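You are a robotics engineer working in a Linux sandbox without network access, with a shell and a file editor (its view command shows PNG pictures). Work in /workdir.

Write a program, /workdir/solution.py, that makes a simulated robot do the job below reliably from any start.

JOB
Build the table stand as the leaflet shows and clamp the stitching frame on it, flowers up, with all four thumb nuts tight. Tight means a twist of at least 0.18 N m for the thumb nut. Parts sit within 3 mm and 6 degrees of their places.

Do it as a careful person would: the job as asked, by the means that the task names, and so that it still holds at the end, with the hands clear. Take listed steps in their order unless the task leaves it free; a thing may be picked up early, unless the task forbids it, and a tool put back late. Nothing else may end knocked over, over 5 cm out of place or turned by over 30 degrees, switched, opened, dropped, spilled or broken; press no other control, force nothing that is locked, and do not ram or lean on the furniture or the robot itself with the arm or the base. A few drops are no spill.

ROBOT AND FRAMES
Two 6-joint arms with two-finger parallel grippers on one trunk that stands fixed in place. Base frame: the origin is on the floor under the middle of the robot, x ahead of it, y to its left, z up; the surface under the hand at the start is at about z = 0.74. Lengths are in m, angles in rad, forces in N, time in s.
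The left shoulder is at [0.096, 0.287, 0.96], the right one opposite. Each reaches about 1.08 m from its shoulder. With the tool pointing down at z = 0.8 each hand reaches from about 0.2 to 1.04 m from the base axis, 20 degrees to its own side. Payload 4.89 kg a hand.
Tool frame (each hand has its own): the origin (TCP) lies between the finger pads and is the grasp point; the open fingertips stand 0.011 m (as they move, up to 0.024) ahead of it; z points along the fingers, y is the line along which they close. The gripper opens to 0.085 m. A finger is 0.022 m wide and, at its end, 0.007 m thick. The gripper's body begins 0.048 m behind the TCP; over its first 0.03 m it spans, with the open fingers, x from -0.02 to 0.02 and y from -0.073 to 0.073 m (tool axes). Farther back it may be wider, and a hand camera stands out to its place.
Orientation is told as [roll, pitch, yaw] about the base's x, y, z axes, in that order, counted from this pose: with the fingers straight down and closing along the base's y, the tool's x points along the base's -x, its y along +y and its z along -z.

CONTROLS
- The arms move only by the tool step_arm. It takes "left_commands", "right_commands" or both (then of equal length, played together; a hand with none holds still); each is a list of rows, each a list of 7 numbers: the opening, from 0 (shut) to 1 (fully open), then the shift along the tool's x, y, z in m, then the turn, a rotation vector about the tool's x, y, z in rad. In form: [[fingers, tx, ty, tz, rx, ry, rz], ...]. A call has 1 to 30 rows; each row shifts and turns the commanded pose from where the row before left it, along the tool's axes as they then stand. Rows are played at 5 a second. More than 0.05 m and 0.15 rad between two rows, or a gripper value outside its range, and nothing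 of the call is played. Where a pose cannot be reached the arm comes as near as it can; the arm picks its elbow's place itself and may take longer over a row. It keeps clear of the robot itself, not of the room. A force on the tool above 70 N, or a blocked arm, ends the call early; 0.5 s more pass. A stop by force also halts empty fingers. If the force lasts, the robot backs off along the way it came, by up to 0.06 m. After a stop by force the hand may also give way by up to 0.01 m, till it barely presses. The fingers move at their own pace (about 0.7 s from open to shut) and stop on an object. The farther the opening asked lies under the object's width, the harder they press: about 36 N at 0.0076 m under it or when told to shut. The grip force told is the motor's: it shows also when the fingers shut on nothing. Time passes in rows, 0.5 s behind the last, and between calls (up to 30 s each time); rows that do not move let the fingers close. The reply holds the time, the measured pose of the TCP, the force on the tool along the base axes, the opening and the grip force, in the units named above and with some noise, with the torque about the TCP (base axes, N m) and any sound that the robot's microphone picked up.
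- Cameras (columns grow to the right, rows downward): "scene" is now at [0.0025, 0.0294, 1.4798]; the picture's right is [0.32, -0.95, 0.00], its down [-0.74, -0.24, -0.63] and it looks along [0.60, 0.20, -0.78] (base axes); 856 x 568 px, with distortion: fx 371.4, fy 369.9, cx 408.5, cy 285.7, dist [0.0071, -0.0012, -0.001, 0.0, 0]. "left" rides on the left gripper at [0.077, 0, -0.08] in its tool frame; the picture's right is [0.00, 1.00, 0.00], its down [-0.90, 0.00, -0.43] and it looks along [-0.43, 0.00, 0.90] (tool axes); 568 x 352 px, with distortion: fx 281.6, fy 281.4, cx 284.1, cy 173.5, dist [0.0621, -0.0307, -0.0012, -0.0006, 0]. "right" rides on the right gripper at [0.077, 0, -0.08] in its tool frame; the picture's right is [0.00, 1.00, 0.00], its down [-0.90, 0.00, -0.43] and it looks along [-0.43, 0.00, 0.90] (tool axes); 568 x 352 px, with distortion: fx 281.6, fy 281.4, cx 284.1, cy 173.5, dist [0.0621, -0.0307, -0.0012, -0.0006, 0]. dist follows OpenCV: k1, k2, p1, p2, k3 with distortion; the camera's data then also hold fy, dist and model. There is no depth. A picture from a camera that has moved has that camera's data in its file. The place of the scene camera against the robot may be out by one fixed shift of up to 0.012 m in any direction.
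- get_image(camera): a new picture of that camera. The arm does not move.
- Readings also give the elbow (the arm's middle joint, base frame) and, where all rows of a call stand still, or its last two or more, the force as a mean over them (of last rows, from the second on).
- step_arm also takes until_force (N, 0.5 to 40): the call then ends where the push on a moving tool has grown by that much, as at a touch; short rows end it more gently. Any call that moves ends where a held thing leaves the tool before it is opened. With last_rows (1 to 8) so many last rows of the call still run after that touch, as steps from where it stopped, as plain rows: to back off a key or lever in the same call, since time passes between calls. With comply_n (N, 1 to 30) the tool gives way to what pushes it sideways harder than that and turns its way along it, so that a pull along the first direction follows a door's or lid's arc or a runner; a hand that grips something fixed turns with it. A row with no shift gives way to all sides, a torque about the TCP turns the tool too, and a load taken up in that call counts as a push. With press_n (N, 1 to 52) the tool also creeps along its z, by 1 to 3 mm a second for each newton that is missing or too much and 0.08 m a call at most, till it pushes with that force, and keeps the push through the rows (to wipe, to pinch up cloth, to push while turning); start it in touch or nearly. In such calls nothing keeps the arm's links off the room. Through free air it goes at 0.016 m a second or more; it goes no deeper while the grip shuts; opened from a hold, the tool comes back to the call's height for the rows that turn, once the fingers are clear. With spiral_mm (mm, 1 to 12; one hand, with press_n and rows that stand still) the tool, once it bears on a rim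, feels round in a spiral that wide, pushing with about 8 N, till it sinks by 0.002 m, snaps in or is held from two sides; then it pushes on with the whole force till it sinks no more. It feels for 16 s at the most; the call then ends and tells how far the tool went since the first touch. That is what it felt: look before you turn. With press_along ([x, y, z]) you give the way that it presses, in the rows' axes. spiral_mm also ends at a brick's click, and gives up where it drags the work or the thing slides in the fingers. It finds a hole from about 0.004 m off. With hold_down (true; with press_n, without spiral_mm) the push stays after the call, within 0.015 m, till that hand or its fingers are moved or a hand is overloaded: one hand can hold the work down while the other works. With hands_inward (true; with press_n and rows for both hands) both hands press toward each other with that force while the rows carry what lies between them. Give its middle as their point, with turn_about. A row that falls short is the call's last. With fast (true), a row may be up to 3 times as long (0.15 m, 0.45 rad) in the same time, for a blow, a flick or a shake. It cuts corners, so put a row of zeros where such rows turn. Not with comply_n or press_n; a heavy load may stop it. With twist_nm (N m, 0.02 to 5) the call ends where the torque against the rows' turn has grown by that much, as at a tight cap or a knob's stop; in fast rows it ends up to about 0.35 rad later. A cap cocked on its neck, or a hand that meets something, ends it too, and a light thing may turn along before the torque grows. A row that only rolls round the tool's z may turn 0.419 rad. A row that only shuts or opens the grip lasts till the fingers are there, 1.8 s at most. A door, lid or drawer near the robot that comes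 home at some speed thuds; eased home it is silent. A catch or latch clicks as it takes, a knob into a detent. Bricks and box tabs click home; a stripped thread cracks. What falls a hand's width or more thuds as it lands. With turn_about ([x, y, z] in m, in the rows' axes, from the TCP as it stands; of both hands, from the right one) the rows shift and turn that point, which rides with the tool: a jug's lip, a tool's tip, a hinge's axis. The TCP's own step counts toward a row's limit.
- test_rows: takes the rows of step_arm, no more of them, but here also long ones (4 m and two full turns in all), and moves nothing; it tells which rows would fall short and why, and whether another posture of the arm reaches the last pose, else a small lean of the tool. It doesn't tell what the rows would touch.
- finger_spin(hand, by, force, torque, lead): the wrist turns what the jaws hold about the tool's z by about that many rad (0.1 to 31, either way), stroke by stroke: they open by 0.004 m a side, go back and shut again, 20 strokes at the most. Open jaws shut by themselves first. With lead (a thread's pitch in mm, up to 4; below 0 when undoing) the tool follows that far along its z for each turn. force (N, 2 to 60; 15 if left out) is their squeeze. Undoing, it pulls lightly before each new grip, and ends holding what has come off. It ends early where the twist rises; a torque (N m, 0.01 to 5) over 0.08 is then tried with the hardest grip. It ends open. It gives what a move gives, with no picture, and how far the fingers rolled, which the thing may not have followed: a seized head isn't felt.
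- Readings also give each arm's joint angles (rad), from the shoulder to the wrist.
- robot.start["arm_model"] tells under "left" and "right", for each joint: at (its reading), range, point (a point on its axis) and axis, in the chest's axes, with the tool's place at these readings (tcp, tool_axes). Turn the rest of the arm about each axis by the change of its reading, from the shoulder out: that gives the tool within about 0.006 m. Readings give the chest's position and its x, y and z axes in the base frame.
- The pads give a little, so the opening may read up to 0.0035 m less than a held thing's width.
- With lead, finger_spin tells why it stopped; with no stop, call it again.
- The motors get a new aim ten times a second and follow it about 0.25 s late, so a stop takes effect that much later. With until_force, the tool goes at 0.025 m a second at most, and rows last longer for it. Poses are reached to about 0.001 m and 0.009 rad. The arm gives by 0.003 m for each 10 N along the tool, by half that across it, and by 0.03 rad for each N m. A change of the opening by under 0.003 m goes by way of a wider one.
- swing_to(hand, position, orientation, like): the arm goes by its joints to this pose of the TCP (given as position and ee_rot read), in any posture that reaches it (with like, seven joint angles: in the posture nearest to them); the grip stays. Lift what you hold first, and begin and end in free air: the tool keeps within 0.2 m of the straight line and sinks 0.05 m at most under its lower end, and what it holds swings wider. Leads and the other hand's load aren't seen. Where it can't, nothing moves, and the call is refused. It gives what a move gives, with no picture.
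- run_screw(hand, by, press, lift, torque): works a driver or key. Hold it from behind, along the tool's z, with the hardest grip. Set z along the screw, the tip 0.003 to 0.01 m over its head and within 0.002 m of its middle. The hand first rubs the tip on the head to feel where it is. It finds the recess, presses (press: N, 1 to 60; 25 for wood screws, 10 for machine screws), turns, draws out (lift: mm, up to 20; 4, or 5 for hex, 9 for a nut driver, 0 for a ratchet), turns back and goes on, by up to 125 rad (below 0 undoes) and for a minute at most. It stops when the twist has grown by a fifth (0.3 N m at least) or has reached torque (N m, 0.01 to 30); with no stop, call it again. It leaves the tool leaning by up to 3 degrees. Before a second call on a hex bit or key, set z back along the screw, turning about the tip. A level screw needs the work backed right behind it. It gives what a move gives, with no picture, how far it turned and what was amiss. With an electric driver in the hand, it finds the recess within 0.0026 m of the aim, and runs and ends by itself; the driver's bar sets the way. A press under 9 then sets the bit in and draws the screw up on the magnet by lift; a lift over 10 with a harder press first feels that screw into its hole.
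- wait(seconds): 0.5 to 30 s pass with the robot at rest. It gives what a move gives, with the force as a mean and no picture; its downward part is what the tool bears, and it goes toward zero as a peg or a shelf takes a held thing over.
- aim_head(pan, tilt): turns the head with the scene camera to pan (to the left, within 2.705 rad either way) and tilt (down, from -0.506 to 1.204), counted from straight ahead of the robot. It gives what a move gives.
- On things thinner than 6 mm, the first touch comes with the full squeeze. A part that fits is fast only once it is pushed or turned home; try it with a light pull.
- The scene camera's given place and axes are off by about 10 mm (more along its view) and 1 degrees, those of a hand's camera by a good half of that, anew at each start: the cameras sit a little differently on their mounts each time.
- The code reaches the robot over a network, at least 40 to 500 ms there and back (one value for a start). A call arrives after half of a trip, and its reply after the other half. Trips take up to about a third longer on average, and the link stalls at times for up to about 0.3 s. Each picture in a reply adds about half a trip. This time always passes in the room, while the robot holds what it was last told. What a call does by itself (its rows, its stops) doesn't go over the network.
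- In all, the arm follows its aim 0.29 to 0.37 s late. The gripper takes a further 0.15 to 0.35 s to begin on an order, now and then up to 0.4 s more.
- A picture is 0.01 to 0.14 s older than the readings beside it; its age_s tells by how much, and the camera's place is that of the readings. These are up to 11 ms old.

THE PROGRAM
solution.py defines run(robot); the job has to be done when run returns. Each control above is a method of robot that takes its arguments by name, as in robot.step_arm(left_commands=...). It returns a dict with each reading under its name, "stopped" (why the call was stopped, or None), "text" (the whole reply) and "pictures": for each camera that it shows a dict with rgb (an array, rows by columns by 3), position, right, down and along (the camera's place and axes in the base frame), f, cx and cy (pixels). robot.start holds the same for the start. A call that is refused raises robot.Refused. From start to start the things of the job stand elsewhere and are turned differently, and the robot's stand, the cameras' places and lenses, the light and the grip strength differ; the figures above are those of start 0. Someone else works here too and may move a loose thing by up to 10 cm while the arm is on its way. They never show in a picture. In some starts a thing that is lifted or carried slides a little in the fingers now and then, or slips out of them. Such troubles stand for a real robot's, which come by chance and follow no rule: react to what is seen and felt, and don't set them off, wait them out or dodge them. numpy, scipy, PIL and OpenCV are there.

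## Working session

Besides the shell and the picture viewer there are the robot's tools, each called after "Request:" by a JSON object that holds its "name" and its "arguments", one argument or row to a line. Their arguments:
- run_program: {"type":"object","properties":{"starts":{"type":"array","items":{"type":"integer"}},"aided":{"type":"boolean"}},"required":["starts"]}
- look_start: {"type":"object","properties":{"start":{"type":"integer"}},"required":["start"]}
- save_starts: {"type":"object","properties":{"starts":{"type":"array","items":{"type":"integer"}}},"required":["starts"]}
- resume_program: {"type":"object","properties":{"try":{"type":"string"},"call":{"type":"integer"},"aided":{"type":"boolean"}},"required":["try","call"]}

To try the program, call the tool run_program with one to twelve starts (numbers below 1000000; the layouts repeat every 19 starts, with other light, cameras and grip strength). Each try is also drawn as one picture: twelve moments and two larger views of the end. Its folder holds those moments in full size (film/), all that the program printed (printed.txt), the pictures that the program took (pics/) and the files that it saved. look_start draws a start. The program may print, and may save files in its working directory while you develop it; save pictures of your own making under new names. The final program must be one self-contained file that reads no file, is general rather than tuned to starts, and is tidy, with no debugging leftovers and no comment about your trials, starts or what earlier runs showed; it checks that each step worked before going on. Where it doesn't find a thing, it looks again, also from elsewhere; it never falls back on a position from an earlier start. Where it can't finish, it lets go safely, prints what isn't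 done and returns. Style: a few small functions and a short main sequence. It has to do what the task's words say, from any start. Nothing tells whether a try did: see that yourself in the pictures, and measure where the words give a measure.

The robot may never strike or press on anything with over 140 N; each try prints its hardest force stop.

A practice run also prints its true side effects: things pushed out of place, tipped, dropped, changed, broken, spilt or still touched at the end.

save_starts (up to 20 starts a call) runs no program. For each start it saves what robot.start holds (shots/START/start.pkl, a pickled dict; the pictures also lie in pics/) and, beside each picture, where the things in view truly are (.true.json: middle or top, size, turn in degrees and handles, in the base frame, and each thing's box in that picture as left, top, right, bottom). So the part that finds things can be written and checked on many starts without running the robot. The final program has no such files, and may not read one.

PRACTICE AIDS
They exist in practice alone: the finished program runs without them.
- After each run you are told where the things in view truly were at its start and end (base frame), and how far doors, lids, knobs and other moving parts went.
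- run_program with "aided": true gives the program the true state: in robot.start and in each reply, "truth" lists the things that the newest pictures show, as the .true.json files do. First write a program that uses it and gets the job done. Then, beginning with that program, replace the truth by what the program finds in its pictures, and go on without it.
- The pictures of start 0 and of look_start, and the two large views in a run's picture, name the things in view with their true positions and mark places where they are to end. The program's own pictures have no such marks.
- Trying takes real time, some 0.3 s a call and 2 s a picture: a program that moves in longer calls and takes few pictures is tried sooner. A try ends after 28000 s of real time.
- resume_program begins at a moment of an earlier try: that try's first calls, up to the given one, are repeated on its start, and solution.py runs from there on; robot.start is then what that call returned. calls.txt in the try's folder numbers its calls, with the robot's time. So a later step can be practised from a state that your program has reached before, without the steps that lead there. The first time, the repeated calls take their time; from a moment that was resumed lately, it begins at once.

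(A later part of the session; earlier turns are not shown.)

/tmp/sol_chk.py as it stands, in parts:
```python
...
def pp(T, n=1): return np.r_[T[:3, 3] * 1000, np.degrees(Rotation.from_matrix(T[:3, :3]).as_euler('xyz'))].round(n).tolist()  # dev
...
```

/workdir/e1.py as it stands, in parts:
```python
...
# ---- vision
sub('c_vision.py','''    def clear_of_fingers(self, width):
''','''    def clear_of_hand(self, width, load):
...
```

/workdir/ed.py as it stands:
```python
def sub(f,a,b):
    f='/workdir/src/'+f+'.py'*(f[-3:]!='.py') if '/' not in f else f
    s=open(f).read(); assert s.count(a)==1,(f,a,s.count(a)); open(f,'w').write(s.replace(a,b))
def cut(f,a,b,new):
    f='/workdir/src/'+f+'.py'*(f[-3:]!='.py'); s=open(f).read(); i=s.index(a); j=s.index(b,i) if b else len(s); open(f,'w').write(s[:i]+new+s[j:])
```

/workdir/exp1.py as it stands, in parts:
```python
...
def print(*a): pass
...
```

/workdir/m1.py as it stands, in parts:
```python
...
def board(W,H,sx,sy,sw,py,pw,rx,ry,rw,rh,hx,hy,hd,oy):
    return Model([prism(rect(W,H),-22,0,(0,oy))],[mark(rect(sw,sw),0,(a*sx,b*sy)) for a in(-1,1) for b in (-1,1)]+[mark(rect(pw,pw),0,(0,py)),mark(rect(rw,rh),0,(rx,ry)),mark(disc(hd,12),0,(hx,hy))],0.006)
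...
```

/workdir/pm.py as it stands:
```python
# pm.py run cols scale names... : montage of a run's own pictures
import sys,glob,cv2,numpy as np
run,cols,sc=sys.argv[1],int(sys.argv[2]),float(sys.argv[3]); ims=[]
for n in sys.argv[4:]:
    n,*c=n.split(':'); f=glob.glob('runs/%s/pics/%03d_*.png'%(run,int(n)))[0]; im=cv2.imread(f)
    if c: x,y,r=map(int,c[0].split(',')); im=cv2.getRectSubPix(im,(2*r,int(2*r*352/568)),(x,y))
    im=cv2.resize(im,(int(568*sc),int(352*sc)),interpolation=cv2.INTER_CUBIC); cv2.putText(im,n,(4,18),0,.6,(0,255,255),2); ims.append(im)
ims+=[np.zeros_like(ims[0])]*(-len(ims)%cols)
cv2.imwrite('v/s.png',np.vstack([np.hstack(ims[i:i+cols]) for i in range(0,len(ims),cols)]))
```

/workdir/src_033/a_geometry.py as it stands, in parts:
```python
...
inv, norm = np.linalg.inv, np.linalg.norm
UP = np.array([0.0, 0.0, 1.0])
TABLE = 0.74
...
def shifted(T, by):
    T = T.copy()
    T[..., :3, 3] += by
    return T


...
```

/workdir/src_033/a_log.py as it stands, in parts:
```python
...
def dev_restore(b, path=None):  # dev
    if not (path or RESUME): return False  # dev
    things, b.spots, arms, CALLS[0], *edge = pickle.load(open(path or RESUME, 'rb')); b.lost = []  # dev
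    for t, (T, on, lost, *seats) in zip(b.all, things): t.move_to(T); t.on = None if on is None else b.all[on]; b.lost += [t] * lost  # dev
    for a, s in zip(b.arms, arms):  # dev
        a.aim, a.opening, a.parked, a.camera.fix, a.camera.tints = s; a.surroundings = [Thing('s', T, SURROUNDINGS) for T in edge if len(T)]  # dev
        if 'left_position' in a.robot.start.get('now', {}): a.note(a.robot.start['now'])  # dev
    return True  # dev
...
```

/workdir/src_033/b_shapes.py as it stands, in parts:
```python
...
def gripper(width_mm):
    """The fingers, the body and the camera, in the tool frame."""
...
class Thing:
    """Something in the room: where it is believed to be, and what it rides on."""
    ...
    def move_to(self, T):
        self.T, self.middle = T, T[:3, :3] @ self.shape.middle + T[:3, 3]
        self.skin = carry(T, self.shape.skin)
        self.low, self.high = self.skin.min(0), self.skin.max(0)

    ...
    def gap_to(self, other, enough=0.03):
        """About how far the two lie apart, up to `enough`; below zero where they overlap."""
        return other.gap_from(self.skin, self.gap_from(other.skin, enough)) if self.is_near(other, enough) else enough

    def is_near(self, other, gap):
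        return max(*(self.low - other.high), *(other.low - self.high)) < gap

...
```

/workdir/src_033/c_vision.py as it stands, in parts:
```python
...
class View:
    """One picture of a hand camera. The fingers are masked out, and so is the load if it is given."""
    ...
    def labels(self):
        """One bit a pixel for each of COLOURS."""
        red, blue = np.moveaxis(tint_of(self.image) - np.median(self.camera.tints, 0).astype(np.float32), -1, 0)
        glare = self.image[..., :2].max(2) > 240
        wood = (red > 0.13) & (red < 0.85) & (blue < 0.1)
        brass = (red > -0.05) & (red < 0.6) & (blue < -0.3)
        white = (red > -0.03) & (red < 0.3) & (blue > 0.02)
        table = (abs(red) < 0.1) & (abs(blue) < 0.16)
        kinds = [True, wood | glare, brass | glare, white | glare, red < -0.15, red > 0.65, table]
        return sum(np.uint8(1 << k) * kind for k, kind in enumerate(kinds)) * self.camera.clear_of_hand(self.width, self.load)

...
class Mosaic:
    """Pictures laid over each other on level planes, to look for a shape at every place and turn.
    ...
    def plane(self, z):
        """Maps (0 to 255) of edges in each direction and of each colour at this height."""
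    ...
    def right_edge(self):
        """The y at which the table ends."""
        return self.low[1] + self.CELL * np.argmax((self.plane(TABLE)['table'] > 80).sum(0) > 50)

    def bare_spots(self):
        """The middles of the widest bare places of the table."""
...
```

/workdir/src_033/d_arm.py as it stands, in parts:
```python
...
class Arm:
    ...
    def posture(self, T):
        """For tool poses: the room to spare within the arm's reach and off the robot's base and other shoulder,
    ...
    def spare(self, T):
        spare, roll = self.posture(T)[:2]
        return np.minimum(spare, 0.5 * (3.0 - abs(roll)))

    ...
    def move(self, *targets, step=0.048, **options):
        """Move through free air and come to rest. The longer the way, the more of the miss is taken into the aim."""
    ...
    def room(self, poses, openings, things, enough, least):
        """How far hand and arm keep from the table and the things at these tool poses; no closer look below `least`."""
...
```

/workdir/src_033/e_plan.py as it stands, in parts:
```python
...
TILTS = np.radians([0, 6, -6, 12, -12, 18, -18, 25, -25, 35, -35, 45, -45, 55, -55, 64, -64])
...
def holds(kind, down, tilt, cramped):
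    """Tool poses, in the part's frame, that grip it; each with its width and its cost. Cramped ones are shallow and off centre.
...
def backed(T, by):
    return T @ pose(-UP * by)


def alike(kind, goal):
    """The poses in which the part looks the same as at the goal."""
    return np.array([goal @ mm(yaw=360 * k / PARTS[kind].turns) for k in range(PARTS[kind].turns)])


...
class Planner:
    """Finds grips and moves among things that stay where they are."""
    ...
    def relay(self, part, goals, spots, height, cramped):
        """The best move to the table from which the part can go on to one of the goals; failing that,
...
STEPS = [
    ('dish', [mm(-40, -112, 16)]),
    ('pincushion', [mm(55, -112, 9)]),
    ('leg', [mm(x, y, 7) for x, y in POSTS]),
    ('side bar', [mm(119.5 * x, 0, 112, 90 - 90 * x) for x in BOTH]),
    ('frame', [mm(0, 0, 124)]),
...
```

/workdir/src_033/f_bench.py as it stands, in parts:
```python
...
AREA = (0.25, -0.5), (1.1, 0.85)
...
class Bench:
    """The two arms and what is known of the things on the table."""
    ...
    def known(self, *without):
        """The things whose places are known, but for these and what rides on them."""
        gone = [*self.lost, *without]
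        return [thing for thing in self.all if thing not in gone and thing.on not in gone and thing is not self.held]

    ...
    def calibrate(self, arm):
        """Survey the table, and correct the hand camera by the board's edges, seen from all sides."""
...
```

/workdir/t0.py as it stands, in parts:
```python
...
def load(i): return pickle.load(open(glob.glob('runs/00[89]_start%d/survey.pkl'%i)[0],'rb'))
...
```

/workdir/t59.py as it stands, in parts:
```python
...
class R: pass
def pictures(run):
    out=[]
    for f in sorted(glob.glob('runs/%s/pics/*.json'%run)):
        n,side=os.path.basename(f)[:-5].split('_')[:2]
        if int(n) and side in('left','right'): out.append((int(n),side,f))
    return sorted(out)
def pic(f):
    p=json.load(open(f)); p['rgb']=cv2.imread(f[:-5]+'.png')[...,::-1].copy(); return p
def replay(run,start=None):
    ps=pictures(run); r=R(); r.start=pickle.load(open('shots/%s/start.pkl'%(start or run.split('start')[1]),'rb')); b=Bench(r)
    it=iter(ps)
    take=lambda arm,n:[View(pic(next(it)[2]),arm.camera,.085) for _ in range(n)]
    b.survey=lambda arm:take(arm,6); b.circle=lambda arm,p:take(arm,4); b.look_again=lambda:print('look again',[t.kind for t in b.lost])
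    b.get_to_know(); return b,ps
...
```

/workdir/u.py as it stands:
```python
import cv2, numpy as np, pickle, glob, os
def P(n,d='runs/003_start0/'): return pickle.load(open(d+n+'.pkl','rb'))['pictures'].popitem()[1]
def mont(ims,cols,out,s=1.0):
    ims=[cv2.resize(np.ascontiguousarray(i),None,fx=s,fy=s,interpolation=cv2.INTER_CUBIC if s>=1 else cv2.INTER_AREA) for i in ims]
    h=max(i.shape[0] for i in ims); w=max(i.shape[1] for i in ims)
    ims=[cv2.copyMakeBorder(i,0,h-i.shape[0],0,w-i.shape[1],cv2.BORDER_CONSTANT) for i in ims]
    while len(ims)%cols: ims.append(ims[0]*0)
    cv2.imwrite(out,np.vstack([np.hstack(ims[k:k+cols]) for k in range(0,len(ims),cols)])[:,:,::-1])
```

```bash
cd /workdir && export OMP_NUM_THREADS=1 OPENBLAS_NUM_THREADS=1 && cat > t60.py <<'EOF'
from t59 import *
def fresh(s):
    r=R(); r.start=pickle.load(open('shots/%s/start.pkl'%s,'rb')); b=Bench(r); dev_restore(b,'v/bench%s.pkl'%s); return b
def place(b,kinds):
    for kind,places in STEPS:
        if kind in kinds:
            b.begun[kind]=places
            for T in places:
                t=next(t for t in b.all if t.kind==kind and t.on is not b.board); t.move_to(b.board.T@T); t.on=b.board
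if __name__=='__main__':
    b=fresh(1019); place(b,('dish','pincushion','leg'))
    for P in STEPS[3][1]:
        goals=alike('side bar',b.board.T@P); print('goal',pp(goals[0]))
        for part in [t for t in b.known() if t.kind=='side bar']:
            pl=Planner(b.arms,b.known(part)); t0=time.time(); m=pl.move('side bar',part.T,goals)
            print(pp(part.T), m and (round(m.cost,2),m.arm.side,pp(inv(m.hold))), time.time()-t0)
            for cr in (False,True):
                m=pl.relay(part,goals,b.spots,b.board.T[2,3],cr); print('  relay',cr,m and (round(m.cost,2),m.arm.side,pp(inv(m.hold)),pp(m.goal)), time.time()-t0)
    print([(n,s[0]) for n,s,f in pictures('033_start1019')])
EOF
python t60.py; grep -n "get_image" runs/033_start1019/calls.txt | awk '{printf "%s ",$2}' | head -c 1500
```

```text
goal [667.3, 132.6, 850.2, 0.0, 0.0, -85.2]
[790.7, 660.6, 738.2, 0.0, 0.0, -87.3] None 0.19255614280700684
  relay False None 0.7378594875335693
  relay True None 2.053678274154663
[830.9, 539.1, 738.2, 0.0, 0.0, -86.2] None 0.16668462753295898
  relay False None 0.6169028282165527
  relay True None 1.7699902057647705
goal [647.3, 370.8, 850.2, 0.0, 0.0, 94.8]
[790.7, 660.6, 738.2, 0.0, 0.0, -87.3] None 0.14477181434631348
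  relay False None 0.6953725814819336
  relay True None 1.9961791038513184
[830.9, 539.1, 738.2, 0.0, 0.0, -86.2] None 0.22931647300720215
  relay False None 0.7660679817199707
  relay True None 2.1054303646087646
[(4, 'l'), (6, 'l'), (8, 'l'), (11, 'l'), (13, 'l'), (15, 'l'), (19, 'l'), (21, 'l'), (24, 'l'), (26, 'l'), (30, 'r'), (33, 'r'), (35, 'r'), (38, 'r'), (40, 'r'), (42, 'r'), (45, 'r'), (47, 'r'), (50, 'r'), (52, 'r'), (56, 'l'), (63, 'l'), (70, 'l'), (73, 'l'), (79, 'l'), (102, 'l'), (108, 'l'), (110, 'l'), (113, 'l'), (115, 'l'), (117, 'l'), (123, 'l'), (133, 'l'), (136, 'l'), (143, 'l'), (153, 'l'), (156, 'r'), (162, 'r'), (172, 'r'), (176, 'l'), (181, 'l'), (191, 'l'), (197, 'l'), (199, 'l'), (201, 'l'), (204, 'l'), (207, 'r'), (209, 'r'), (211, 'r'), (213, 'r'), (216, 'r'), (218, 'r'), (221, 'l'), (223, 'l'), (225, 'l'), (227, 'l'), (229, 'l'), (231, 'l'), (237, 'l'), (239, 'l'), (241, 'l'), (243, 'l'), (247, 'r'), (249, 'r'), (251, 'r'), (253, 'r'), (255, 'r'), (257, 'r'), (260, 'l'), (262, 'l'), (264, 'l'), (267, 'l'), (269, 'l'), (271, 'l'), (277, 'l'), (279, 'l'), (281, 'l'), (283, 'l'), (287, 'r'), (289, 'r'), (291, 'r'), (293, 'r'), (295, 'r'), (297, 'r'), (300, 'l'), (302, 'l'), (304, 'l'), (306, 'l'), (309, 'l'), (311, 'l'), (317, 'l'), (319, 'l'), (321, 'l'), (323, 'l'), (326, 'r'), (328, 'r'), (330, 'r'), (332, 'r'), (335, 'r'), (337, 'r'), (340, 'l'), (342, 'l'), (344, 'l'), (346, 'l'), (348, 'l'), (350, 'l'), (356, 'l'), (358, 'l'), (360, 'l'), (362, 'l'), (365, 'r'), (367, 'r'), (370, 'r'), (372, 'r'), (374, 'r'), (376, 'r'), (379, 'l'), (381, 'l'), (383, 'l'), (385, 'l'), (387, 'l'), (389, 'l'), (395, 'l'), (397, 'l'), (399, 'l'), (401, 'l'), (404, 'r'), (406, 'r'), (408, 'r'), (410, 'r'), (413, 'r'), (415, 'r'), (418, 'l'), (420, 'l'), (422,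 'l'), (424, 'l'), (426, 'l'), (428, 'l'), (434, 'l'), (436, 'l'), (438, 'l'), (440, 'l'), (443, 'r'), (445, 'r'), (447, 'r'), (449, 'r'), (451, 'r'), (453, 'r'), (457, 'l'), (459, 'l'), (461, 'l'), (463, 'l'), (465, 'l'), (467, 'l')]
6.3 8.7 10.8 13.8 16.2 18.6 24.9 28.9 32.9 37.1 44.9 47.1 49.4 52.2 54.4 56.8 60.8 64.8 68.6 72.6 89.4 104.7 114.0 120.8 133.3 181.2 191.4 195.4 199.4 203.6 207.5 221.1 238.0 245.5 262.3 278.9 286.9 300.1 317.2 328.8 344.2 360.2 384.7 388.7 392.7 396.9 410.0 412.2 414.4 417.2 419.5 421.9 428.3 430.5 432.7 435.7 437.9 440.3 473.7 477.7 481.7 486.0 500.5 502.9 505.1 507.9 510.1 512.5 519.0 521.4 523.5 526.5 528.7 531.1 567.6 571.6 575.6 579.8 594.7 597.1 599.3 602.1 604.3 606.7 613.2 615.6 617.8 620.8 623.0 625.5 660.5 664.5 668.5 672.7 687.1 689.5 691.7 694.5 696.9 699.3 705.7 708.1 710.3 713.5 715.7 718.1 751.0 755.0 759.1 763.3 777.6 779.8 782.0 784.9 787.1 789.3 795.7 798.1 800.4 803.3 805.5 808.0 840.9 844.9 848.9 853.1 867.1 869.3 871.5 874.3 876.5 878.9 885.4 887.6 889.8 892.8 895.0 897.4 932.0 936.0 940.0 944.2 958.3 960.7 962.9 965.8 968.0 970.4 976.8 979.2 981.4 984.4 986.6 988.8 
```

```bash
cd /workdir && export OMP_NUM_THREADS=1 OPENBLAS_NUM_THREADS=1 && cat > t61.py <<'EOF'
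from t60 import *
b=fresh(1019); place(b,('dish','pincushion','leg'))
kind='side bar'
print('feet',[a.foot for a in b.arms])
def why(pl,arm,T,at,width,opening):
    part=Thing(kind,at)
    poses = np.array([T, T] + [backed(T, by) for by in (0.03, 0.06, 0.1)] + [shifted(T, UP * by) for by in (0.03, 0.06, 0.1, 0.14)])
    sp=arm.spare(poses[:6]).min(), arm.spare(shifted(T, UP * (0.925 - part.low[2]))) + 0.02
    own=Thing('hand', T, gripper(round(opening * 1000))).gap_to(part, 0.001)
    gaps={t.kind:round(1000*g,1) for t in [t for t in pl.things if t.is_near(part,.3)] if (g:=arm.room(poses,[width]+[opening]*4+[width]*4,[t],.01,-1))<.005}
    return 'spare',np.round(sp,3).tolist(),'own %.1f'%(own*1000),gaps,'none %.1f'%(1000*arm.room(poses,[width]+[opening]*4+[width]*4,[],.01,-1)),'roll %.2f'%arm.posture(T)[1]
for part in [t for t in b.known() if t.kind==kind]:
    pl=Planner(b.arms,b.known(part)); arm=b.arms[0]; print(pp(part.T))
    for tilt in TILTS[:5]:
        for hold,width,cost in holds(kind,tuple(-part.T[2,:3]),tilt,False):
            if cost<.5: print(round(np.degrees(tilt)),pp(hold,0),cost,*why(pl,arm,part.T@hold,part.T,width,width+.009))
EOF
python t61.py; grep -n "LEAFLET\|SURROUND" -A3 src/b_shapes.py | head -60
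```

```text
feet [array([0.06, 0.42, 0.96]), array([ 0.06, -0.42,  0.96])]
[790.7, 660.6, 738.2, 0.0, 0.0, -87.3]
0 [0.0, -15.0, 26.0, 180.0, 0.0, -90.0] 0.0 spare [0.158, 0.153] own 1.0 {'board': np.float64(-34.7), 'leaflet': np.float64(-34.7), 'leg': np.float64(-34.7), 'frame': np.float64(-34.7), 'side bar': np.float64(-34.7)} none -34.7 roll -0.46
0 [0.0, 15.0, 26.0, 180.0, 0.0, 90.0] 0.0 spare [0.129, 0.125] own 1.0 {'board': np.float64(-34.7), 'leaflet': np.float64(-34.7), 'leg': np.float64(-34.7), 'frame': np.float64(-34.7), 'side bar': np.float64(-34.7)} none -34.7 roll 2.70
6 [0.0, -13.0, 26.0, 180.0, -6.0, -90.0] 0.0 spare [0.119, 0.125] own 1.0 {'board': np.float64(-34.7), 'leaflet': np.float64(-34.7), 'leg': np.float64(-34.7), 'frame': np.float64(-34.7), 'side bar': np.float64(-34.7)} none -34.7 roll -0.44
6 [0.0, -13.0, 26.0, 180.0, -6.0, -90.0] 0.0 spare [0.119, 0.125] own 1.0 {'board': np.float64(-34.6), 'leaflet': np.float64(-34.6), 'leg': np.float64(-34.6), 'frame': np.float64(-34.6), 'side bar': np.float64(-34.6)} none -34.6 roll -0.44
6 [0.0, 13.0, 26.0, 180.0, -6.0, 90.0] 0.0 spare [0.155, 0.154] own 1.0 {'board': np.float64(-34.7), 'leaflet': np.float64(-34.7), 'leg': np.float64(-34.7), 'frame': np.float64(-34.7), 'side bar': np.float64(-34.7)} none -34.7 roll 2.69
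6 [0.0, 13.0, 26.0, 180.0, -6.0, 90.0] 0.0 spare [0.155, 0.154] own 1.0 {'board': np.float64(-34.6), 'leaflet': np.float64(-34.6), 'leg': np.float64(-34.6), 'frame': np.float64(-34.6), 'side bar': np.float64(-34.6)} none -34.6 roll 2.69
-6 [0.0, -17.0, 26.0, 180.0, 6.0, -90.0] 0.0 spare [0.195, 0.181] own 1.0 {'board': np.float64(-34.7), 'leaflet': np.float64(-34.7), 'leg': np.float64(-34.7), 'frame': np.float64(-34.7), 'side bar': np.float64(-34.7)} none -34.7 roll -0.47
-6 [0.0, -17.0, 26.0, 180.0, 6.0, -90.0] 0.0 spare [0.195, 0.181] own 1.0 {'board': np.float64(-34.6), 'leaflet': np.float64(-34.6), 'leg': np.float64(-34.6), 'frame': np.float64(-34.6), 'side bar': np.float64(-34.6)} none -34.6 roll -0.47
-6 [0.0, 17.0, 26.0, 180.0, 6.0, 90.0] 0.0 spare [0.091, 0.097] own 1.0 {'board': np.float64(-34.7), 'leaflet': np.float64(-34.7), 'leg': np.float64(-34.7), 'frame': np.float64(-34.7), 'side bar': np.float64(-34.7)} none -34.7 roll 2.72
-6 [0.0, 17.0, 26.0, 180.0, 6.0, 90.0] 0.0 spare [0.091, 0.097] own 1.0 {'board': np.float64(-34.6), 'leaflet': np.float64(-34.6), 'leg': np.float64(-34.6), 'frame': np.float64(-34.6), 'side bar': np.float64(-34.6)} none -34.6 roll 2.72
12 [0.0, -11.0, 27.0, 180.0, -12.0, -90.0] 0.0 spare [0.081, 0.096] own 1.0 {'board': np.float64(-34.8), 'leaflet': np.float64(-34.8), 'leg': np.float64(-34.8), 'frame': np.float64(-34.8), 'side bar': np.float64(-34.8)} none -34.8 roll -0.42
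12 [0.0, 11.0, 27.0, 180.0, -12.0, 90.0] 0.0 spare [0.16, 0.18] own 1.0 {'board': np.float64(-34.8), 'leaflet': np.float64(-34.8), 'leg': np.float64(-34.8), 'frame': np.float64(-34.8), 'side bar': np.float64(-34.8)} none -34.8 roll 2.68
-12 [0.0, -19.0, 27.0, 180.0, 12.0, -90.0] 0.0 spare [0.223, 0.209] own 1.0 {'board': np.float64(-34.8), 'leaflet': np.float64(-34.8), 'leg': np.float64(-34.8), 'frame': np.float64(-34.8), 'side bar': np.float64(-34.8)} none -34.8 roll -0.48
-12 [0.0, 19.0, 27.0, 180.0, 12.0, 90.0] 0.0 spare [0.052, 0.068] own 1.0 {'board': np.float64(-34.8), 'leaflet': np.float64(-34.8), 'leg': np.float64(-34.8), 'frame': np.float64(-34.8), 'side bar': np.float64(-34.8)} none -34.8 roll 2.74
[830.9, 539.1, 738.2, 0.0, 0.0, -86.2]
0 [0.0, -15.0, 26.0, 180.0, 0.0, -90.0] 0.0 spare [0.147, 0.143] own 1.0 {'board': np.float64(-34.7), 'leaflet': np.float64(-34.7), 'leg': np.float64(-34.7), 'frame': np.float64(-34.7), 'side bar': np.float64(-34.7), 'dish': np.float64(-34.7), 'pincushion': np.float64(-34.7)} none -34.7 roll -0.26
0 [0.0, 15.0, 26.0, 180.0, 0.0, 90.0] 0.0 spare [0.056, 0.076] own 1.0 {'board': np.float64(-34.7), 'leaflet': np.float64(-34.7), 'leg': np.float64(-34.7), 'frame': np.float64(-34.7), 'side bar': np.float64(-34.7), 'dish': np.float64(-34.7), 'pincushion': np.float64(-34.7)} none -34.7 roll 2.89
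6 [0.0, -13.0, 26.0, 180.0, -6.0, -90.0] 0.0 spare [0.108, 0.114] own 1.0 {'board': np.float64(-34.7), 'leaflet': np.float64(-34.7), 'leg': np.float64(-34.7), 'frame': np.float64(-34.7), 'side bar': np.float64(-34.7), 'dish': np.float64(-34.7), 'pincushion': np.float64(-34.7)} none -34.7 roll -0.25
6 [0.0, -13.0, 26.0, 180.0, -6.0, -90.0] 0.0 spare [0.108, 0.114] own 1.0 {'board': np.float64(-34.6), 'leaflet': np.float64(-34.6), 'leg': np.float64(-34.6), 'frame': np.float64(-34.6), 'side bar': np.float64(-34.6), 'dish': np.float64(-34.6), 'pincushion': np.float64(-34.6)} none -34.6 roll -0.25
6 [0.0, 13.0, 26.0, 180.0, -6.0, 90.0] 0.0 spare [0.06, 0.08] own 1.0 {'board': np.float64(-34.7), 'leaflet': np.float64(-34.7), 'leg': np.float64(-34.7), 'frame': np.float64(-34.7), 'side bar': np.float64(-34.7), 'dish': np.float64(-34.7), 'pincushion': np.float64(-34.7)} none -34.7 roll 2.88
6 [0.0, 13.0, 26.0, 180.0, -6.0, 90.0] 0.0 spare [0.06, 0.08] own 1.0 {'board': np.float64(-34.6), 'leaflet': np.float64(-34.6), 'leg': np.float64(-34.6), 'frame': np.float64(-34.6), 'side bar': np.float64(-34.6), 'dish': np.float64(-34.6), 'pincushion': np.float64(-34.6)} none -34.6 roll 2.88
-6 [0.0, -17.0, 26.0, 180.0, 6.0, -90.0] 0.0 spare [0.187, 0.172] own 1.0 {'board': np.float64(-34.7), 'leaflet': np.float64(-34.7), 'leg': np.float64(-34.7), 'frame': np.float64(-34.7), 'side bar': np.float64(-34.7), 'dish': np.float64(-34.7), 'pincushion': np.float64(-34.7)} none -34.7 roll -0.27
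-6 [0.0, -17.0, 26.0, 180.0, 6.0, -90.0] 0.0 spare [0.187, 0.172] own 1.0 {'board': np.float64(-34.6), 'leaflet': np.float64(-34.6), 'leg': np.float64(-34.6), 'frame': np.float64(-34.6), 'side bar': np.float64(-34.6), 'dish': np.float64(-34.6), 'pincushion': np.float64(-34.6)} none -34.6 roll -0.27
-6 [0.0, 17.0, 26.0, 180.0, 6.0, 90.0] 0.0 spare [0.05, 0.072] own 1.0 {'board': np.float64(-34.7), 'leaflet': np.float64(-34.7), 'leg': np.float64(-34.7), 'frame': np.float64(-34.7), 'side bar': np.float64(-34.7), 'dish': np.float64(-34.7), 'pincushion': np.float64(-34.7)} none -34.7 roll 2.90
-6 [0.0, 17.0, 26.0, 180.0, 6.0, 90.0] 0.0 spare [0.05, 0.072] own 1.0 {'board': np.float64(-34.6), 'leaflet': np.float64(-34.6), 'leg': np.float64(-34.6), 'frame': np.float64(-34.6), 'side bar': np.float64(-34.6), 'dish': np.float64(-34.6), 'pincushion': np.float64(-34.6)} none -34.6 roll 2.90
12 [0.0, -11.0, 27.0, 180.0, -12.0, -90.0] 0.0 spare [0.068, 0.084] own 1.0 {'board': np.float64(-34.8), 'leaflet': np.float64(-34.8), 'leg': np.float64(-34.8), 'frame': np.float64(-34.8), 'side bar': np.float64(-34.8), 'dish': np.float64(-34.8), 'pincushion': np.float64(-34.8)} none -34.8 roll -0.24
12 [0.0, 11.0, 27.0, 180.0, -12.0, 90.0] 0.0 spare [0.063, 0.083] own 1.0 {'board': np.float64(-34.8), 'leaflet': np.float64(-34.8), 'leg': np.float64(-34.8), 'frame': np.float64(-34.8), 'side bar': np.float64(-34.8), 'dish': np.float64(-34.8), 'pincushion': np.float64(-34.8)} none -34.8 roll 2.87
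-12 [0.0, -19.0, 27.0, 180.0, 12.0, -90.0] 0.0 spare [0.214, 0.201] own 1.0 {'board': np.float64(-34.8), 'leaflet': np.float64(-34.8), 'leg': np.float64(-34.8), 'frame': np.float64(-34.8), 'side bar': np.float64(-34.8), 'dish': np.float64(-34.8), 'pincushion': np.float64(-34.8)} none -34.8 roll -0.28
-12 [0.0, 19.0, 27.0, 180.0, 12.0, 90.0] 0.0 spare [0.039, 0.055] own 1.0 {'board': np.float64(-34.8), 'leaflet': np.float64(-34.8), 'leg': np.float64(-34.8), 'frame': np.float64(-34.8), 'side bar': np.float64(-34.8), 'dish': np.float64(-34.8), 'pincushion': np.float64(-34.8)} none -34.8 roll 2.91
98:LEAFLET_STEP = solid('table', rect(419, 12), 0, 1.2, at=(0, -141))
99:LEAFLET_PRINTS = [('wood', carry(mm(y=-133) @ pose(turn=(1.11, 0, 0)), solid(None, rect(*size), -1, 1.2, at=at)[1]))
100-                  for size, at in (((70, 22), (126, 73)), ((70, 17), (126, 20.5)))]
101-SHAPES = {
102-    'board': Shape([solid('wood', rect(290, 290), 0, 22)],
--
131:    'leaflet': Shape([solid('white', rect(419, 186) - (0, 40), 0, (266, (1, 0.01))), LEAFLET_STEP, *LEAFLET_PRINTS], (), 0.008),
132-}
133-TIPS = {kind: Shape(SHAPES[kind].solids, (), 0.001, z)
134-        for kind, z in (('leg', 0.02), ('chart post', 0.02), ('pincushion', 0.014))}
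135:LEAFLET_FOOT = Shape([solid('white', rect(419, 24), 0, 1.2, at=(0, -121)), LEAFLET_STEP, *LEAFLET_PRINTS], (), 0.008)
136-# What stands on the next table and at this one's far end, from this table's right edge.
137:SURROUNDINGS = Shape([solid('any', rect(2000, 500), 0, z, at=(0, y)) for y, z in ((-340, 115), (1240, 70))], (), 0.1)
138-RACKS = {'leg rack': [('leg', mm(x, 0, 5)) for x in LEG_HOLES],
139-         'post rack': [('chart post', mm(-65.25, 0, 5)), ('card', mm(69.75, 0, 8))]}
140-
```

```bash
cd /workdir && export OMP_NUM_THREADS=1 OPENBLAS_NUM_THREADS=1 && cat > t62.py <<'EOF'
from t59 import *
import dev
run=sys.argv[1]
M=[]
r0=dev.Mosaic.right_edge
dev.Mosaic.right_edge=lambda s:(M.append(s),r0(s))[1]
b,ps=replay(run)
m=M[0]; print(pp(b.arm.surroundings[0].T))
tab=m.plane(TABLE)['table']; print((tab>80).sum(0)[::10])
cv2.imwrite('v/s.png',np.hstack([tab[::-1,::-1],m.plane(TABLE)['clear'][::-1,::-1]]))
EOF
python t62.py 033_start1019; python - <<'EOF'
import os
os.system('cd /workdir && cp v/s.png v/s2.png && python pm.py 033_start1019 3 0.75 30 33 35 38 40 42')
EOF
```

```text
[700.0, -500.0, 740.0, 0.0, 0.0, 0.0]
[136 159 142 141 170 153 132 130 119  99  79  43  58  63 181 329 268 295 276 246 224 254 254 227 202 234 235 213 235 293 277 167 145 140 144 135 144 166 165 140 117 127 140 178 197 291 366 346 304
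 218 290 213 157 208 282 279 277 234 158 167 244 246 318 239 138 168 149 149]
```

View /workdir/v/s2.png

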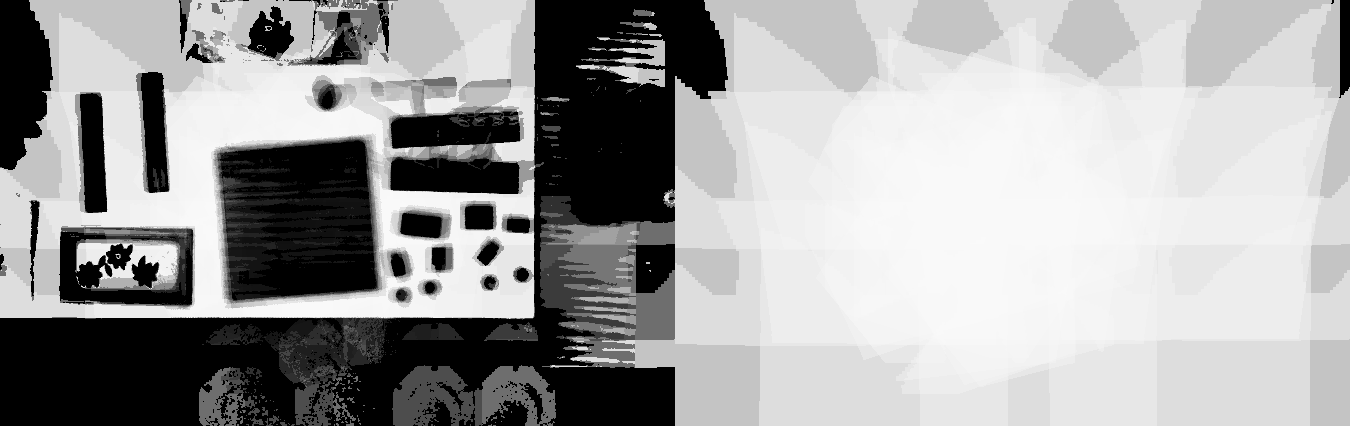

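View /workdir/v/s.png

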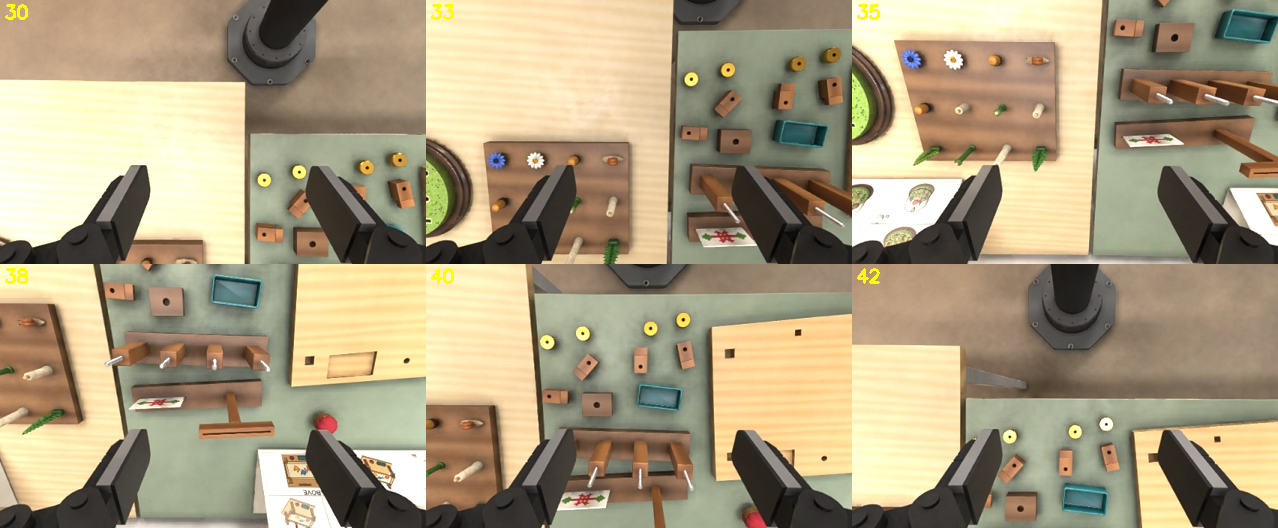

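```bash
cd /workdir && export OMP_NUM_THREADS=1 OPENBLAS_NUM_THREADS=1 && cat > t63.py <<'EOF'
from t59 import *
import dev
def views_of(run):
    ps=pictures(run); r=R(); r.start=pickle.load(open('shots/1019/start.pkl','rb'))
    for s in ('left','right'): r.start['pictures'][s]=pic('runs/%s/pics/000_%s.json'%(run,s))
    b=Bench(r); it=iter(ps)
    take=lambda arm,n:[View(pic(next(it)[2]),arm.camera,.085) for _ in range(n)]
    b.survey=lambda arm:take(arm,6); b.circle=lambda arm,p:take(arm,4)
    return b,[v for a in b.arms for v in b.calibrate(a)]
if __name__=='__main__':
  for run in sys.argv[1:]:
    run=os.path.basename(run)
    try: b,views=views_of(run)
    except Exception as e: print(run,repr(e)); continue
    A=Mosaic(views,*AREA); a=A.plane(TABLE)['table']
    for v in views: v.labels=v.labels&~(np.uint8(64)*(v.image[...,:2].max(2)>240))
    B=Mosaic(views,*AREA); c=B.plane(TABLE)['table']
    pickle.dump((a,c),open('v/tab_%s.pkl'%run,'wb'))
    print(run,round(A.right_edge(),3),round(B.right_edge(),3),len(A.bare_spots()),len(B.bare_spots()),flush=True)
EOF
ls -d runs/03[12]_* | wc -l; (python t63.py runs/031_* runs/032_start80[1-4] > v/e1.txt &  python t63.py runs/033_* runs/032_start80[5-8] > v/e2.txt; wait); cat v/e1.txt v/e2.txt
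```

```text
18
031_start1007 -0.22 -0.22 35 34
031_start1008 -0.32 -0.32 37 37
031_start1009 -0.22 -0.22 34 34
031_start1010 -0.17 -0.17 27 27
031_start1011 -0.27 -0.27 35 34
031_start1012 -0.27 -0.27 40 37
031_start1013 -0.27 -0.27 44 38
031_start1014 -0.22 -0.22 39 39
031_start1015 -0.372 -0.372 44 41
031_start1016 -0.27 -0.27 39 39
032_start801 -0.17 -0.17 28 28
032_start802 -0.27 -0.27 35 35
032_start803 -0.27 -0.27 36 36
032_start804 -0.27 -0.27 37 37
033_start1017 -0.27 -0.27 33 33
033_start1018 -0.272 -0.272 40 39
033_start1019 -0.5 -0.22 40 32
033_start1020 -0.27 -0.27 34 32
033_start1021 -0.222 -0.222 38 38
033_start1022 -0.37 -0.37 41 40
033_start1023 -0.268 -0.268 36 34
033_start1024 -0.27 -0.27 34 34
033_start1025 -0.32 -0.32 39 39
033_start1026 -0.222 -0.222 35 35
032_start80[5-8] FileNotFoundError(2, 'No such file or directory')
```

```bash
cd /workdir && export OMP_NUM_THREADS=1 OPENBLAS_NUM_THREADS=1 && cat > t64.py <<'EOF'
import glob,pickle,cv2,numpy as np
ims=[]
for f in sorted(glob.glob('v/tab_03*.pkl')):
    a,c=pickle.load(open(f,'rb')); n=(c>80).sum(0); e=np.argmax(n>50); na=(a>80).sum(0)
    step=np.convolve(n,np.r_[np.ones(5),-np.ones(5)],'same')/5; k=np.argmax(step[5:200])+5
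    print(f[6:-4],'edge %.3f'%(-.5+.002*e),'most before: old',na[:e-3].max(),'new',n[:e-3].max(),'at edge',n[e+2],'step at %.3f'%(-.5+.002*k),int(step[k]))
    im=cv2.resize(c[::-1,::-1],None,fx=.45,fy=.45,interpolation=cv2.INTER_AREA); cv2.putText(im,f[-8:-4],(4,180),0,.5,255,1); ims.append(im)
ims+=[0*ims[0]]*(-len(ims)%4)
cv2.imwrite('v/s.png',np.vstack([np.hstack(ims[i:i+4]) for i in range(0,len(ims),4)]))
EOF
python t64.py
```

```text
031_start1007 edge -0.220 most before: old 11 new 8 at edge 345 step at -0.220 338
031_start1008 edge -0.320 most before: old 4 new 4 at edge 318 step at -0.320 291
031_start1009 edge -0.220 most before: old 0 new 0 at edge 380 step at -0.220 362
031_start1010 edge -0.170 most before: old 32 new 32 at edge 381 step at -0.170 357
031_start1011 edge -0.270 most before: old 0 new 0 at edge 363 step at -0.268 345
031_start1012 edge -0.270 most before: old 3 new 3 at edge 367 step at -0.268 324
031_start1013 edge -0.270 most before: old 22 new 5 at edge 367 step at -0.270 328
031_start1014 edge -0.220 most before: old 14 new 14 at edge 388 step at -0.218 350
031_start1015 edge -0.372 most before: old 27 new 0 at edge 343 step at -0.370 327
031_start1016 edge -0.270 most before: old 0 new 0 at edge 360 step at -0.270 358
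032_start801 edge -0.170 most before: old 16 new 14 at edge 365 step at -0.168 328
032_start802 edge -0.270 most before: old 0 new 0 at edge 361 step at -0.270 355
032_start803 edge -0.270 most before: old 0 new 0 at edge 360 step at -0.268 349
032_start804 edge -0.270 most before: old 0 new 0 at edge 363 step at -0.270 353
033_start1017 edge -0.270 most before: old 0 new 0 at edge 343 step at -0.268 309
033_start1018 edge -0.272 most before: old 5 new 5 at edge 384 step at -0.270 346
033_start1019 edge -0.220 most before: old 173 new 45 at edge 362 step at -0.218 303
033_start1020 edge -0.270 most before: old 0 new 0 at edge 317 step at -0.268 285
033_start1021 edge -0.222 most before: old 30 new 30 at edge 375 step at -0.220 336
033_start1022 edge -0.370 most before: old 0 new 0 at edge 337 step at -0.368 307
033_start1023 edge -0.268 most before: old 0 new 0 at edge 343 step at -0.268 327
033_start1024 edge -0.270 most before: old 0 new 0 at edge 360 step at -0.270 336
033_start1025 edge -0.320 most before: old 0 new 0 at edge 359 step at -0.320 352
033_start1026 edge -0.222 most before: old 33 new 33 at edge 385 step at -0.220 341
```

View /workdir/v/s.png

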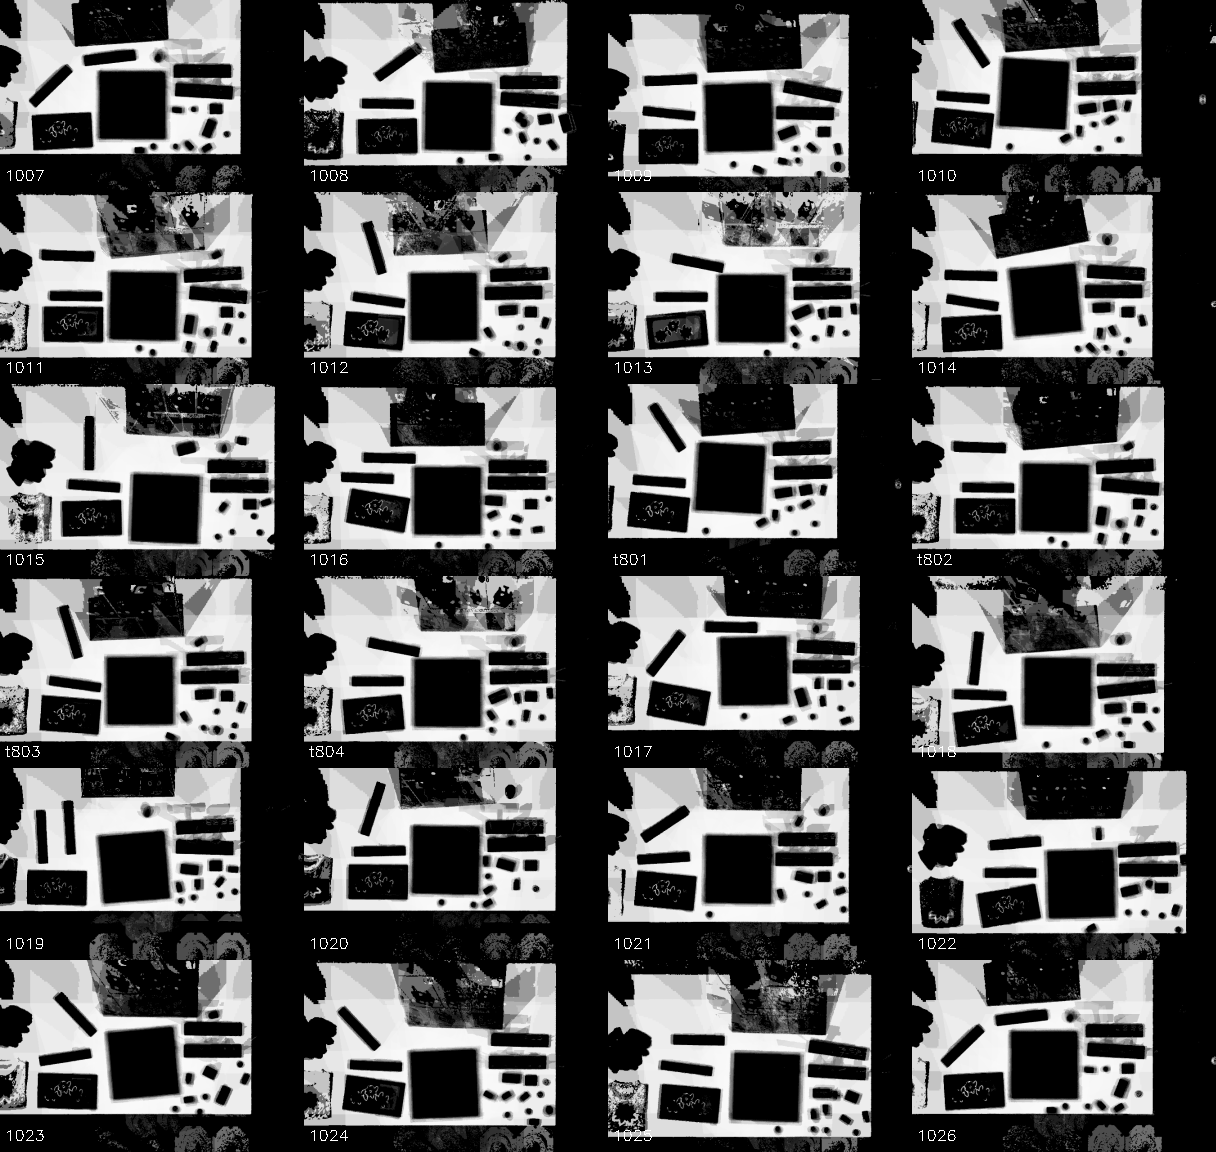

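```bash
cd /workdir && export OMP_NUM_THREADS=1 OPENBLAS_NUM_THREADS=1 && python - <<'EOF'
from ed import *
sub('c_vision',"table = (abs(red) < 0.1) & (abs(blue) < 0.16)","table = (abs(red) < 0.1) & (abs(blue) < 0.16) & ~glare")
sub('c_vision',"> 80).sum(0) > 50)","> 80).sum(0) > 200)")
EOF
python t59.py 033_start1019 | grep -c . ; python t60.py | head -14
python - <<'EOF'
import glob,cv2,numpy as np,os
ims=[]
for r in sorted(glob.glob('/workdir/runs/033_*')):
    fs=sorted(glob.glob(r+'/pics/*_left.png'),key=lambda f:int(os.path.basename(f).split('_')[0]))
    if '1019' in r: continue
    im=cv2.imread(fs[-2]); im=cv2.resize(im,None,fx=.85,fy=.85,interpolation=cv2.INTER_AREA); cv2.putText(im,r[-4:],(4,18),0,.6,(0,255,255),2); ims.append(im)
cv2.imwrite('/workdir/v/s.png',np.vstack([np.hstack(ims[i:i+3]) for i in range(0,9,3)]))
EOF
```

```text
38
goal [667.3, 132.6, 850.2, 0.0, 0.0, -85.2]
[790.7, 660.6, 738.2, 0.0, 0.0, -87.3] (np.float64(0.36), 'left', [-15.0, 0.0, 25.8, 180.0, 0.0, 90.0]) 0.07357549667358398
  relay False (np.float64(0.72), 'left', [-15.0, 0.0, 25.8, 180.0, 0.0, 90.0], [790.7, 660.6, 738.2, 0.0, 0.0, 90.0]) 0.19782662391662598
  relay True (np.float64(0.27), 'left', [-9.0, 0.0, 28.8, 180.0, 0.0, 90.0], [790.7, 660.6, 738.2, 0.0, 0.0, 90.0]) 0.31569933891296387
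[830.9, 539.1, 738.2, 0.0, 0.0, -86.2] (np.float64(0.36), 'left', [-15.0, 0.0, 25.8, 180.0, 0.0, 90.0]) 0.055025339126586914
  relay False (np.float64(0.72), 'left', [-15.0, 0.0, 25.8, 180.0, 0.0, 90.0], [830.9, 539.1, 738.2, 0.0, 0.0, 90.0]) 0.1720108985900879
  relay True (np.float64(0.27), 'left', [-9.0, 0.0, 28.8, 180.0, 0.0, 90.0], [830.9, 539.1, 738.2, 0.0, 0.0, 90.0]) 0.29195499420166016
goal [647.3, 370.8, 850.2, 0.0, 0.0, 94.8]
[790.7, 660.6, 738.2, 0.0, 0.0, -87.3] (np.float64(0.36), 'left', [-15.0, 0.0, 25.8, 180.0, 0.0, 90.0]) 0.026132583618164062
  relay False (np.float64(0.72), 'left', [-15.0, 0.0, 25.8, 180.0, 0.0, 90.0], [790.7, 660.6, 738.2, 0.0, 0.0, 90.0]) 0.13281726837158203
  relay True (np.float64(0.27), 'left', [-9.0, 0.0, 28.8, 180.0, 0.0, 90.0], [790.7, 660.6, 738.2, 0.0, 0.0, 90.0]) 0.2113208770751953
[830.9, 539.1, 738.2, 0.0, 0.0, -86.2] (np.float64(0.36), 'left', [-15.0, 0.0, 25.8, 180.0, 0.0, 90.0]) 0.028676271438598633
  relay False (np.float64(0.72), 'left', [-15.0, 0.0, 25.8, 180.0, 0.0, 90.0], [830.9, 539.1, 738.2, 0.0, 0.0, 90.0]) 0.14791488647460938
  relay True (np.float64(0.27), 'left', [-9.0, 0.0, 28.8, 180.0, 0.0, 90.0], [830.9, 539.1, 738.2, 0.0, 0.0, 90.0]) 0.23557686805725098
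```

View /workdir/v/s.png

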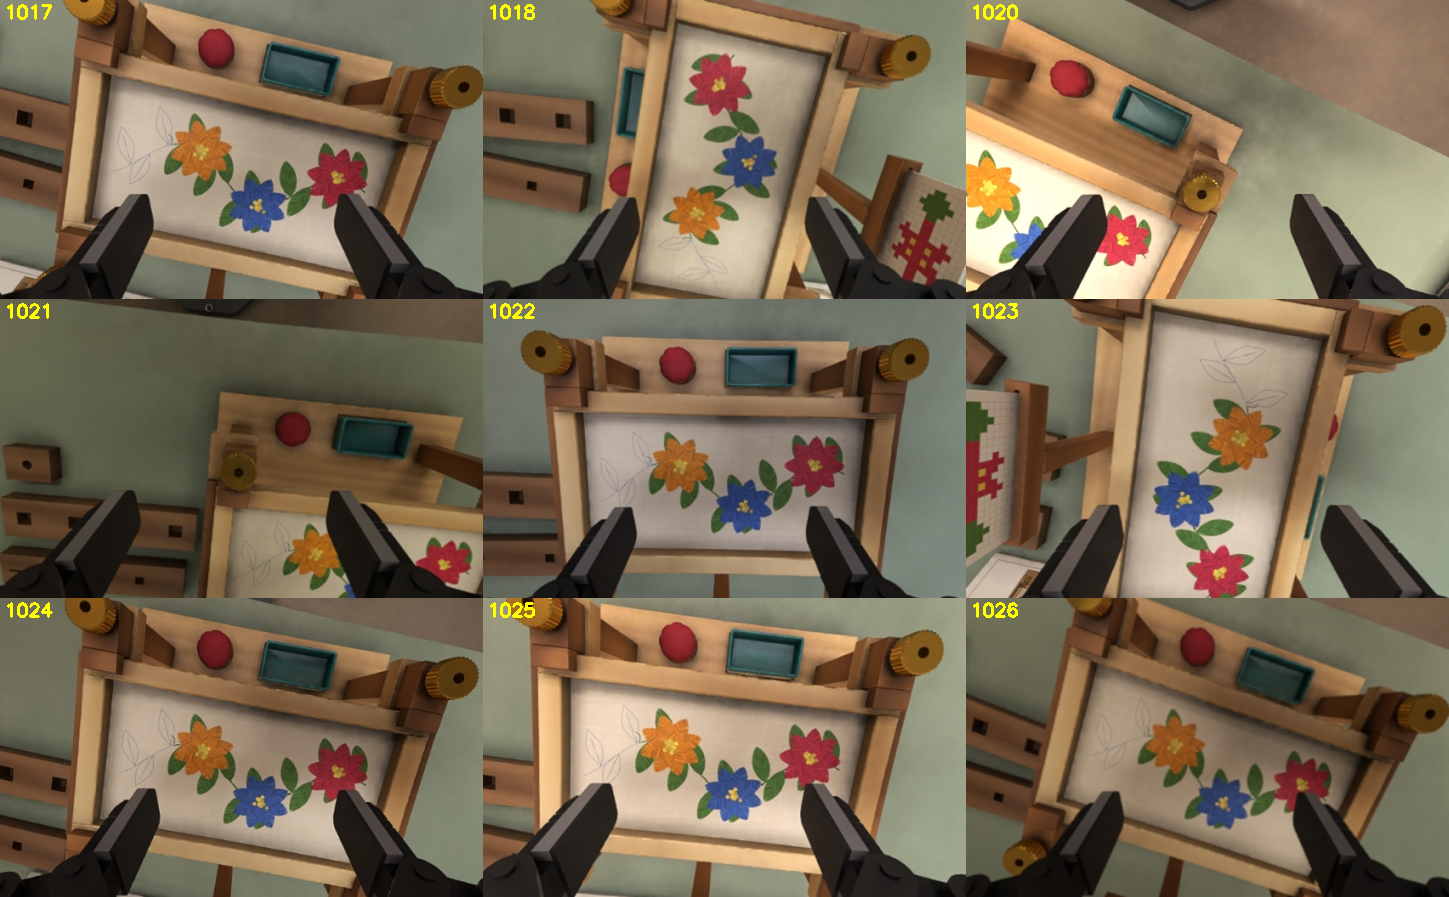

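Request:
{"name": "save_starts", "arguments": {
  "starts": [2001,2002,2003,2004,2005,2006,2007,2008,2009,2010,2011,2012,2013,2014,2015,2016,2017,2018,2019,2020]
}}

```text
shots/2001: start.pkl, pics/000_scene.true.json, pics/000_right.true.json, pics/000_left.true.json
shots/2002: start.pkl, pics/000_scene.true.json, pics/000_right.true.json, pics/000_left.true.json
shots/2003: start.pkl, pics/000_scene.true.json, pics/000_right.true.json, pics/000_left.true.json
shots/2004: start.pkl, pics/000_scene.true.json, pics/000_right.true.json, pics/000_left.true.json
shots/2005: start.pkl, pics/000_scene.true.json, pics/000_right.true.json, pics/000_left.true.json
shots/2006: start.pkl, pics/000_scene.true.json, pics/000_right.true.json, pics/000_left.true.json
shots/2007: start.pkl, pics/000_scene.true.json, pics/000_right.true.json, pics/000_left.true.json
shots/2008: start.pkl, pics/000_scene.true.json, pics/000_right.true.json, pics/000_left.true.json
shots/2009: start.pkl, pics/000_scene.true.json, pics/000_right.true.json, pics/000_left.true.json
shots/2010: start.pkl, pics/000_scene.true.json, pics/000_right.true.json, pics/000_left.true.json
shots/2011: start.pkl, pics/000_scene.true.json, pics/000_right.true.json, pics/000_left.true.json
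shots/2012: start.pkl, pics/000_scene.true.json, pics/000_right.true.json, pics/000_left.true.json
shots/2013: start.pkl, pics/000_scene.true.json, pics/000_right.true.json, pics/000_left.true.json
shots/2014: start.pkl, pics/000_scene.true.json, pics/000_right.true.json, pics/000_left.true.json
shots/2015: start.pkl, pics/000_scene.true.json, pics/000_right.true.json, pics/000_left.true.json
shots/2016: start.pkl, pics/000_scene.true.json, pics/000_right.true.json, pics/000_left.true.json
shots/2017: start.pkl, pics/000_scene.true.json, pics/000_right.true.json, pics/000_left.true.json
shots/2018: start.pkl, pics/000_scene.true.json, pics/000_right.true.json, pics/000_left.true.json
shots/2019: start.pkl, pics/000_scene.true.json, pics/000_right.true.json, pics/000_left.true.json
shots/2020: start.pkl, pics/000_scene.true.json, pics/000_right.true.json, pics/000_left.true.json
```

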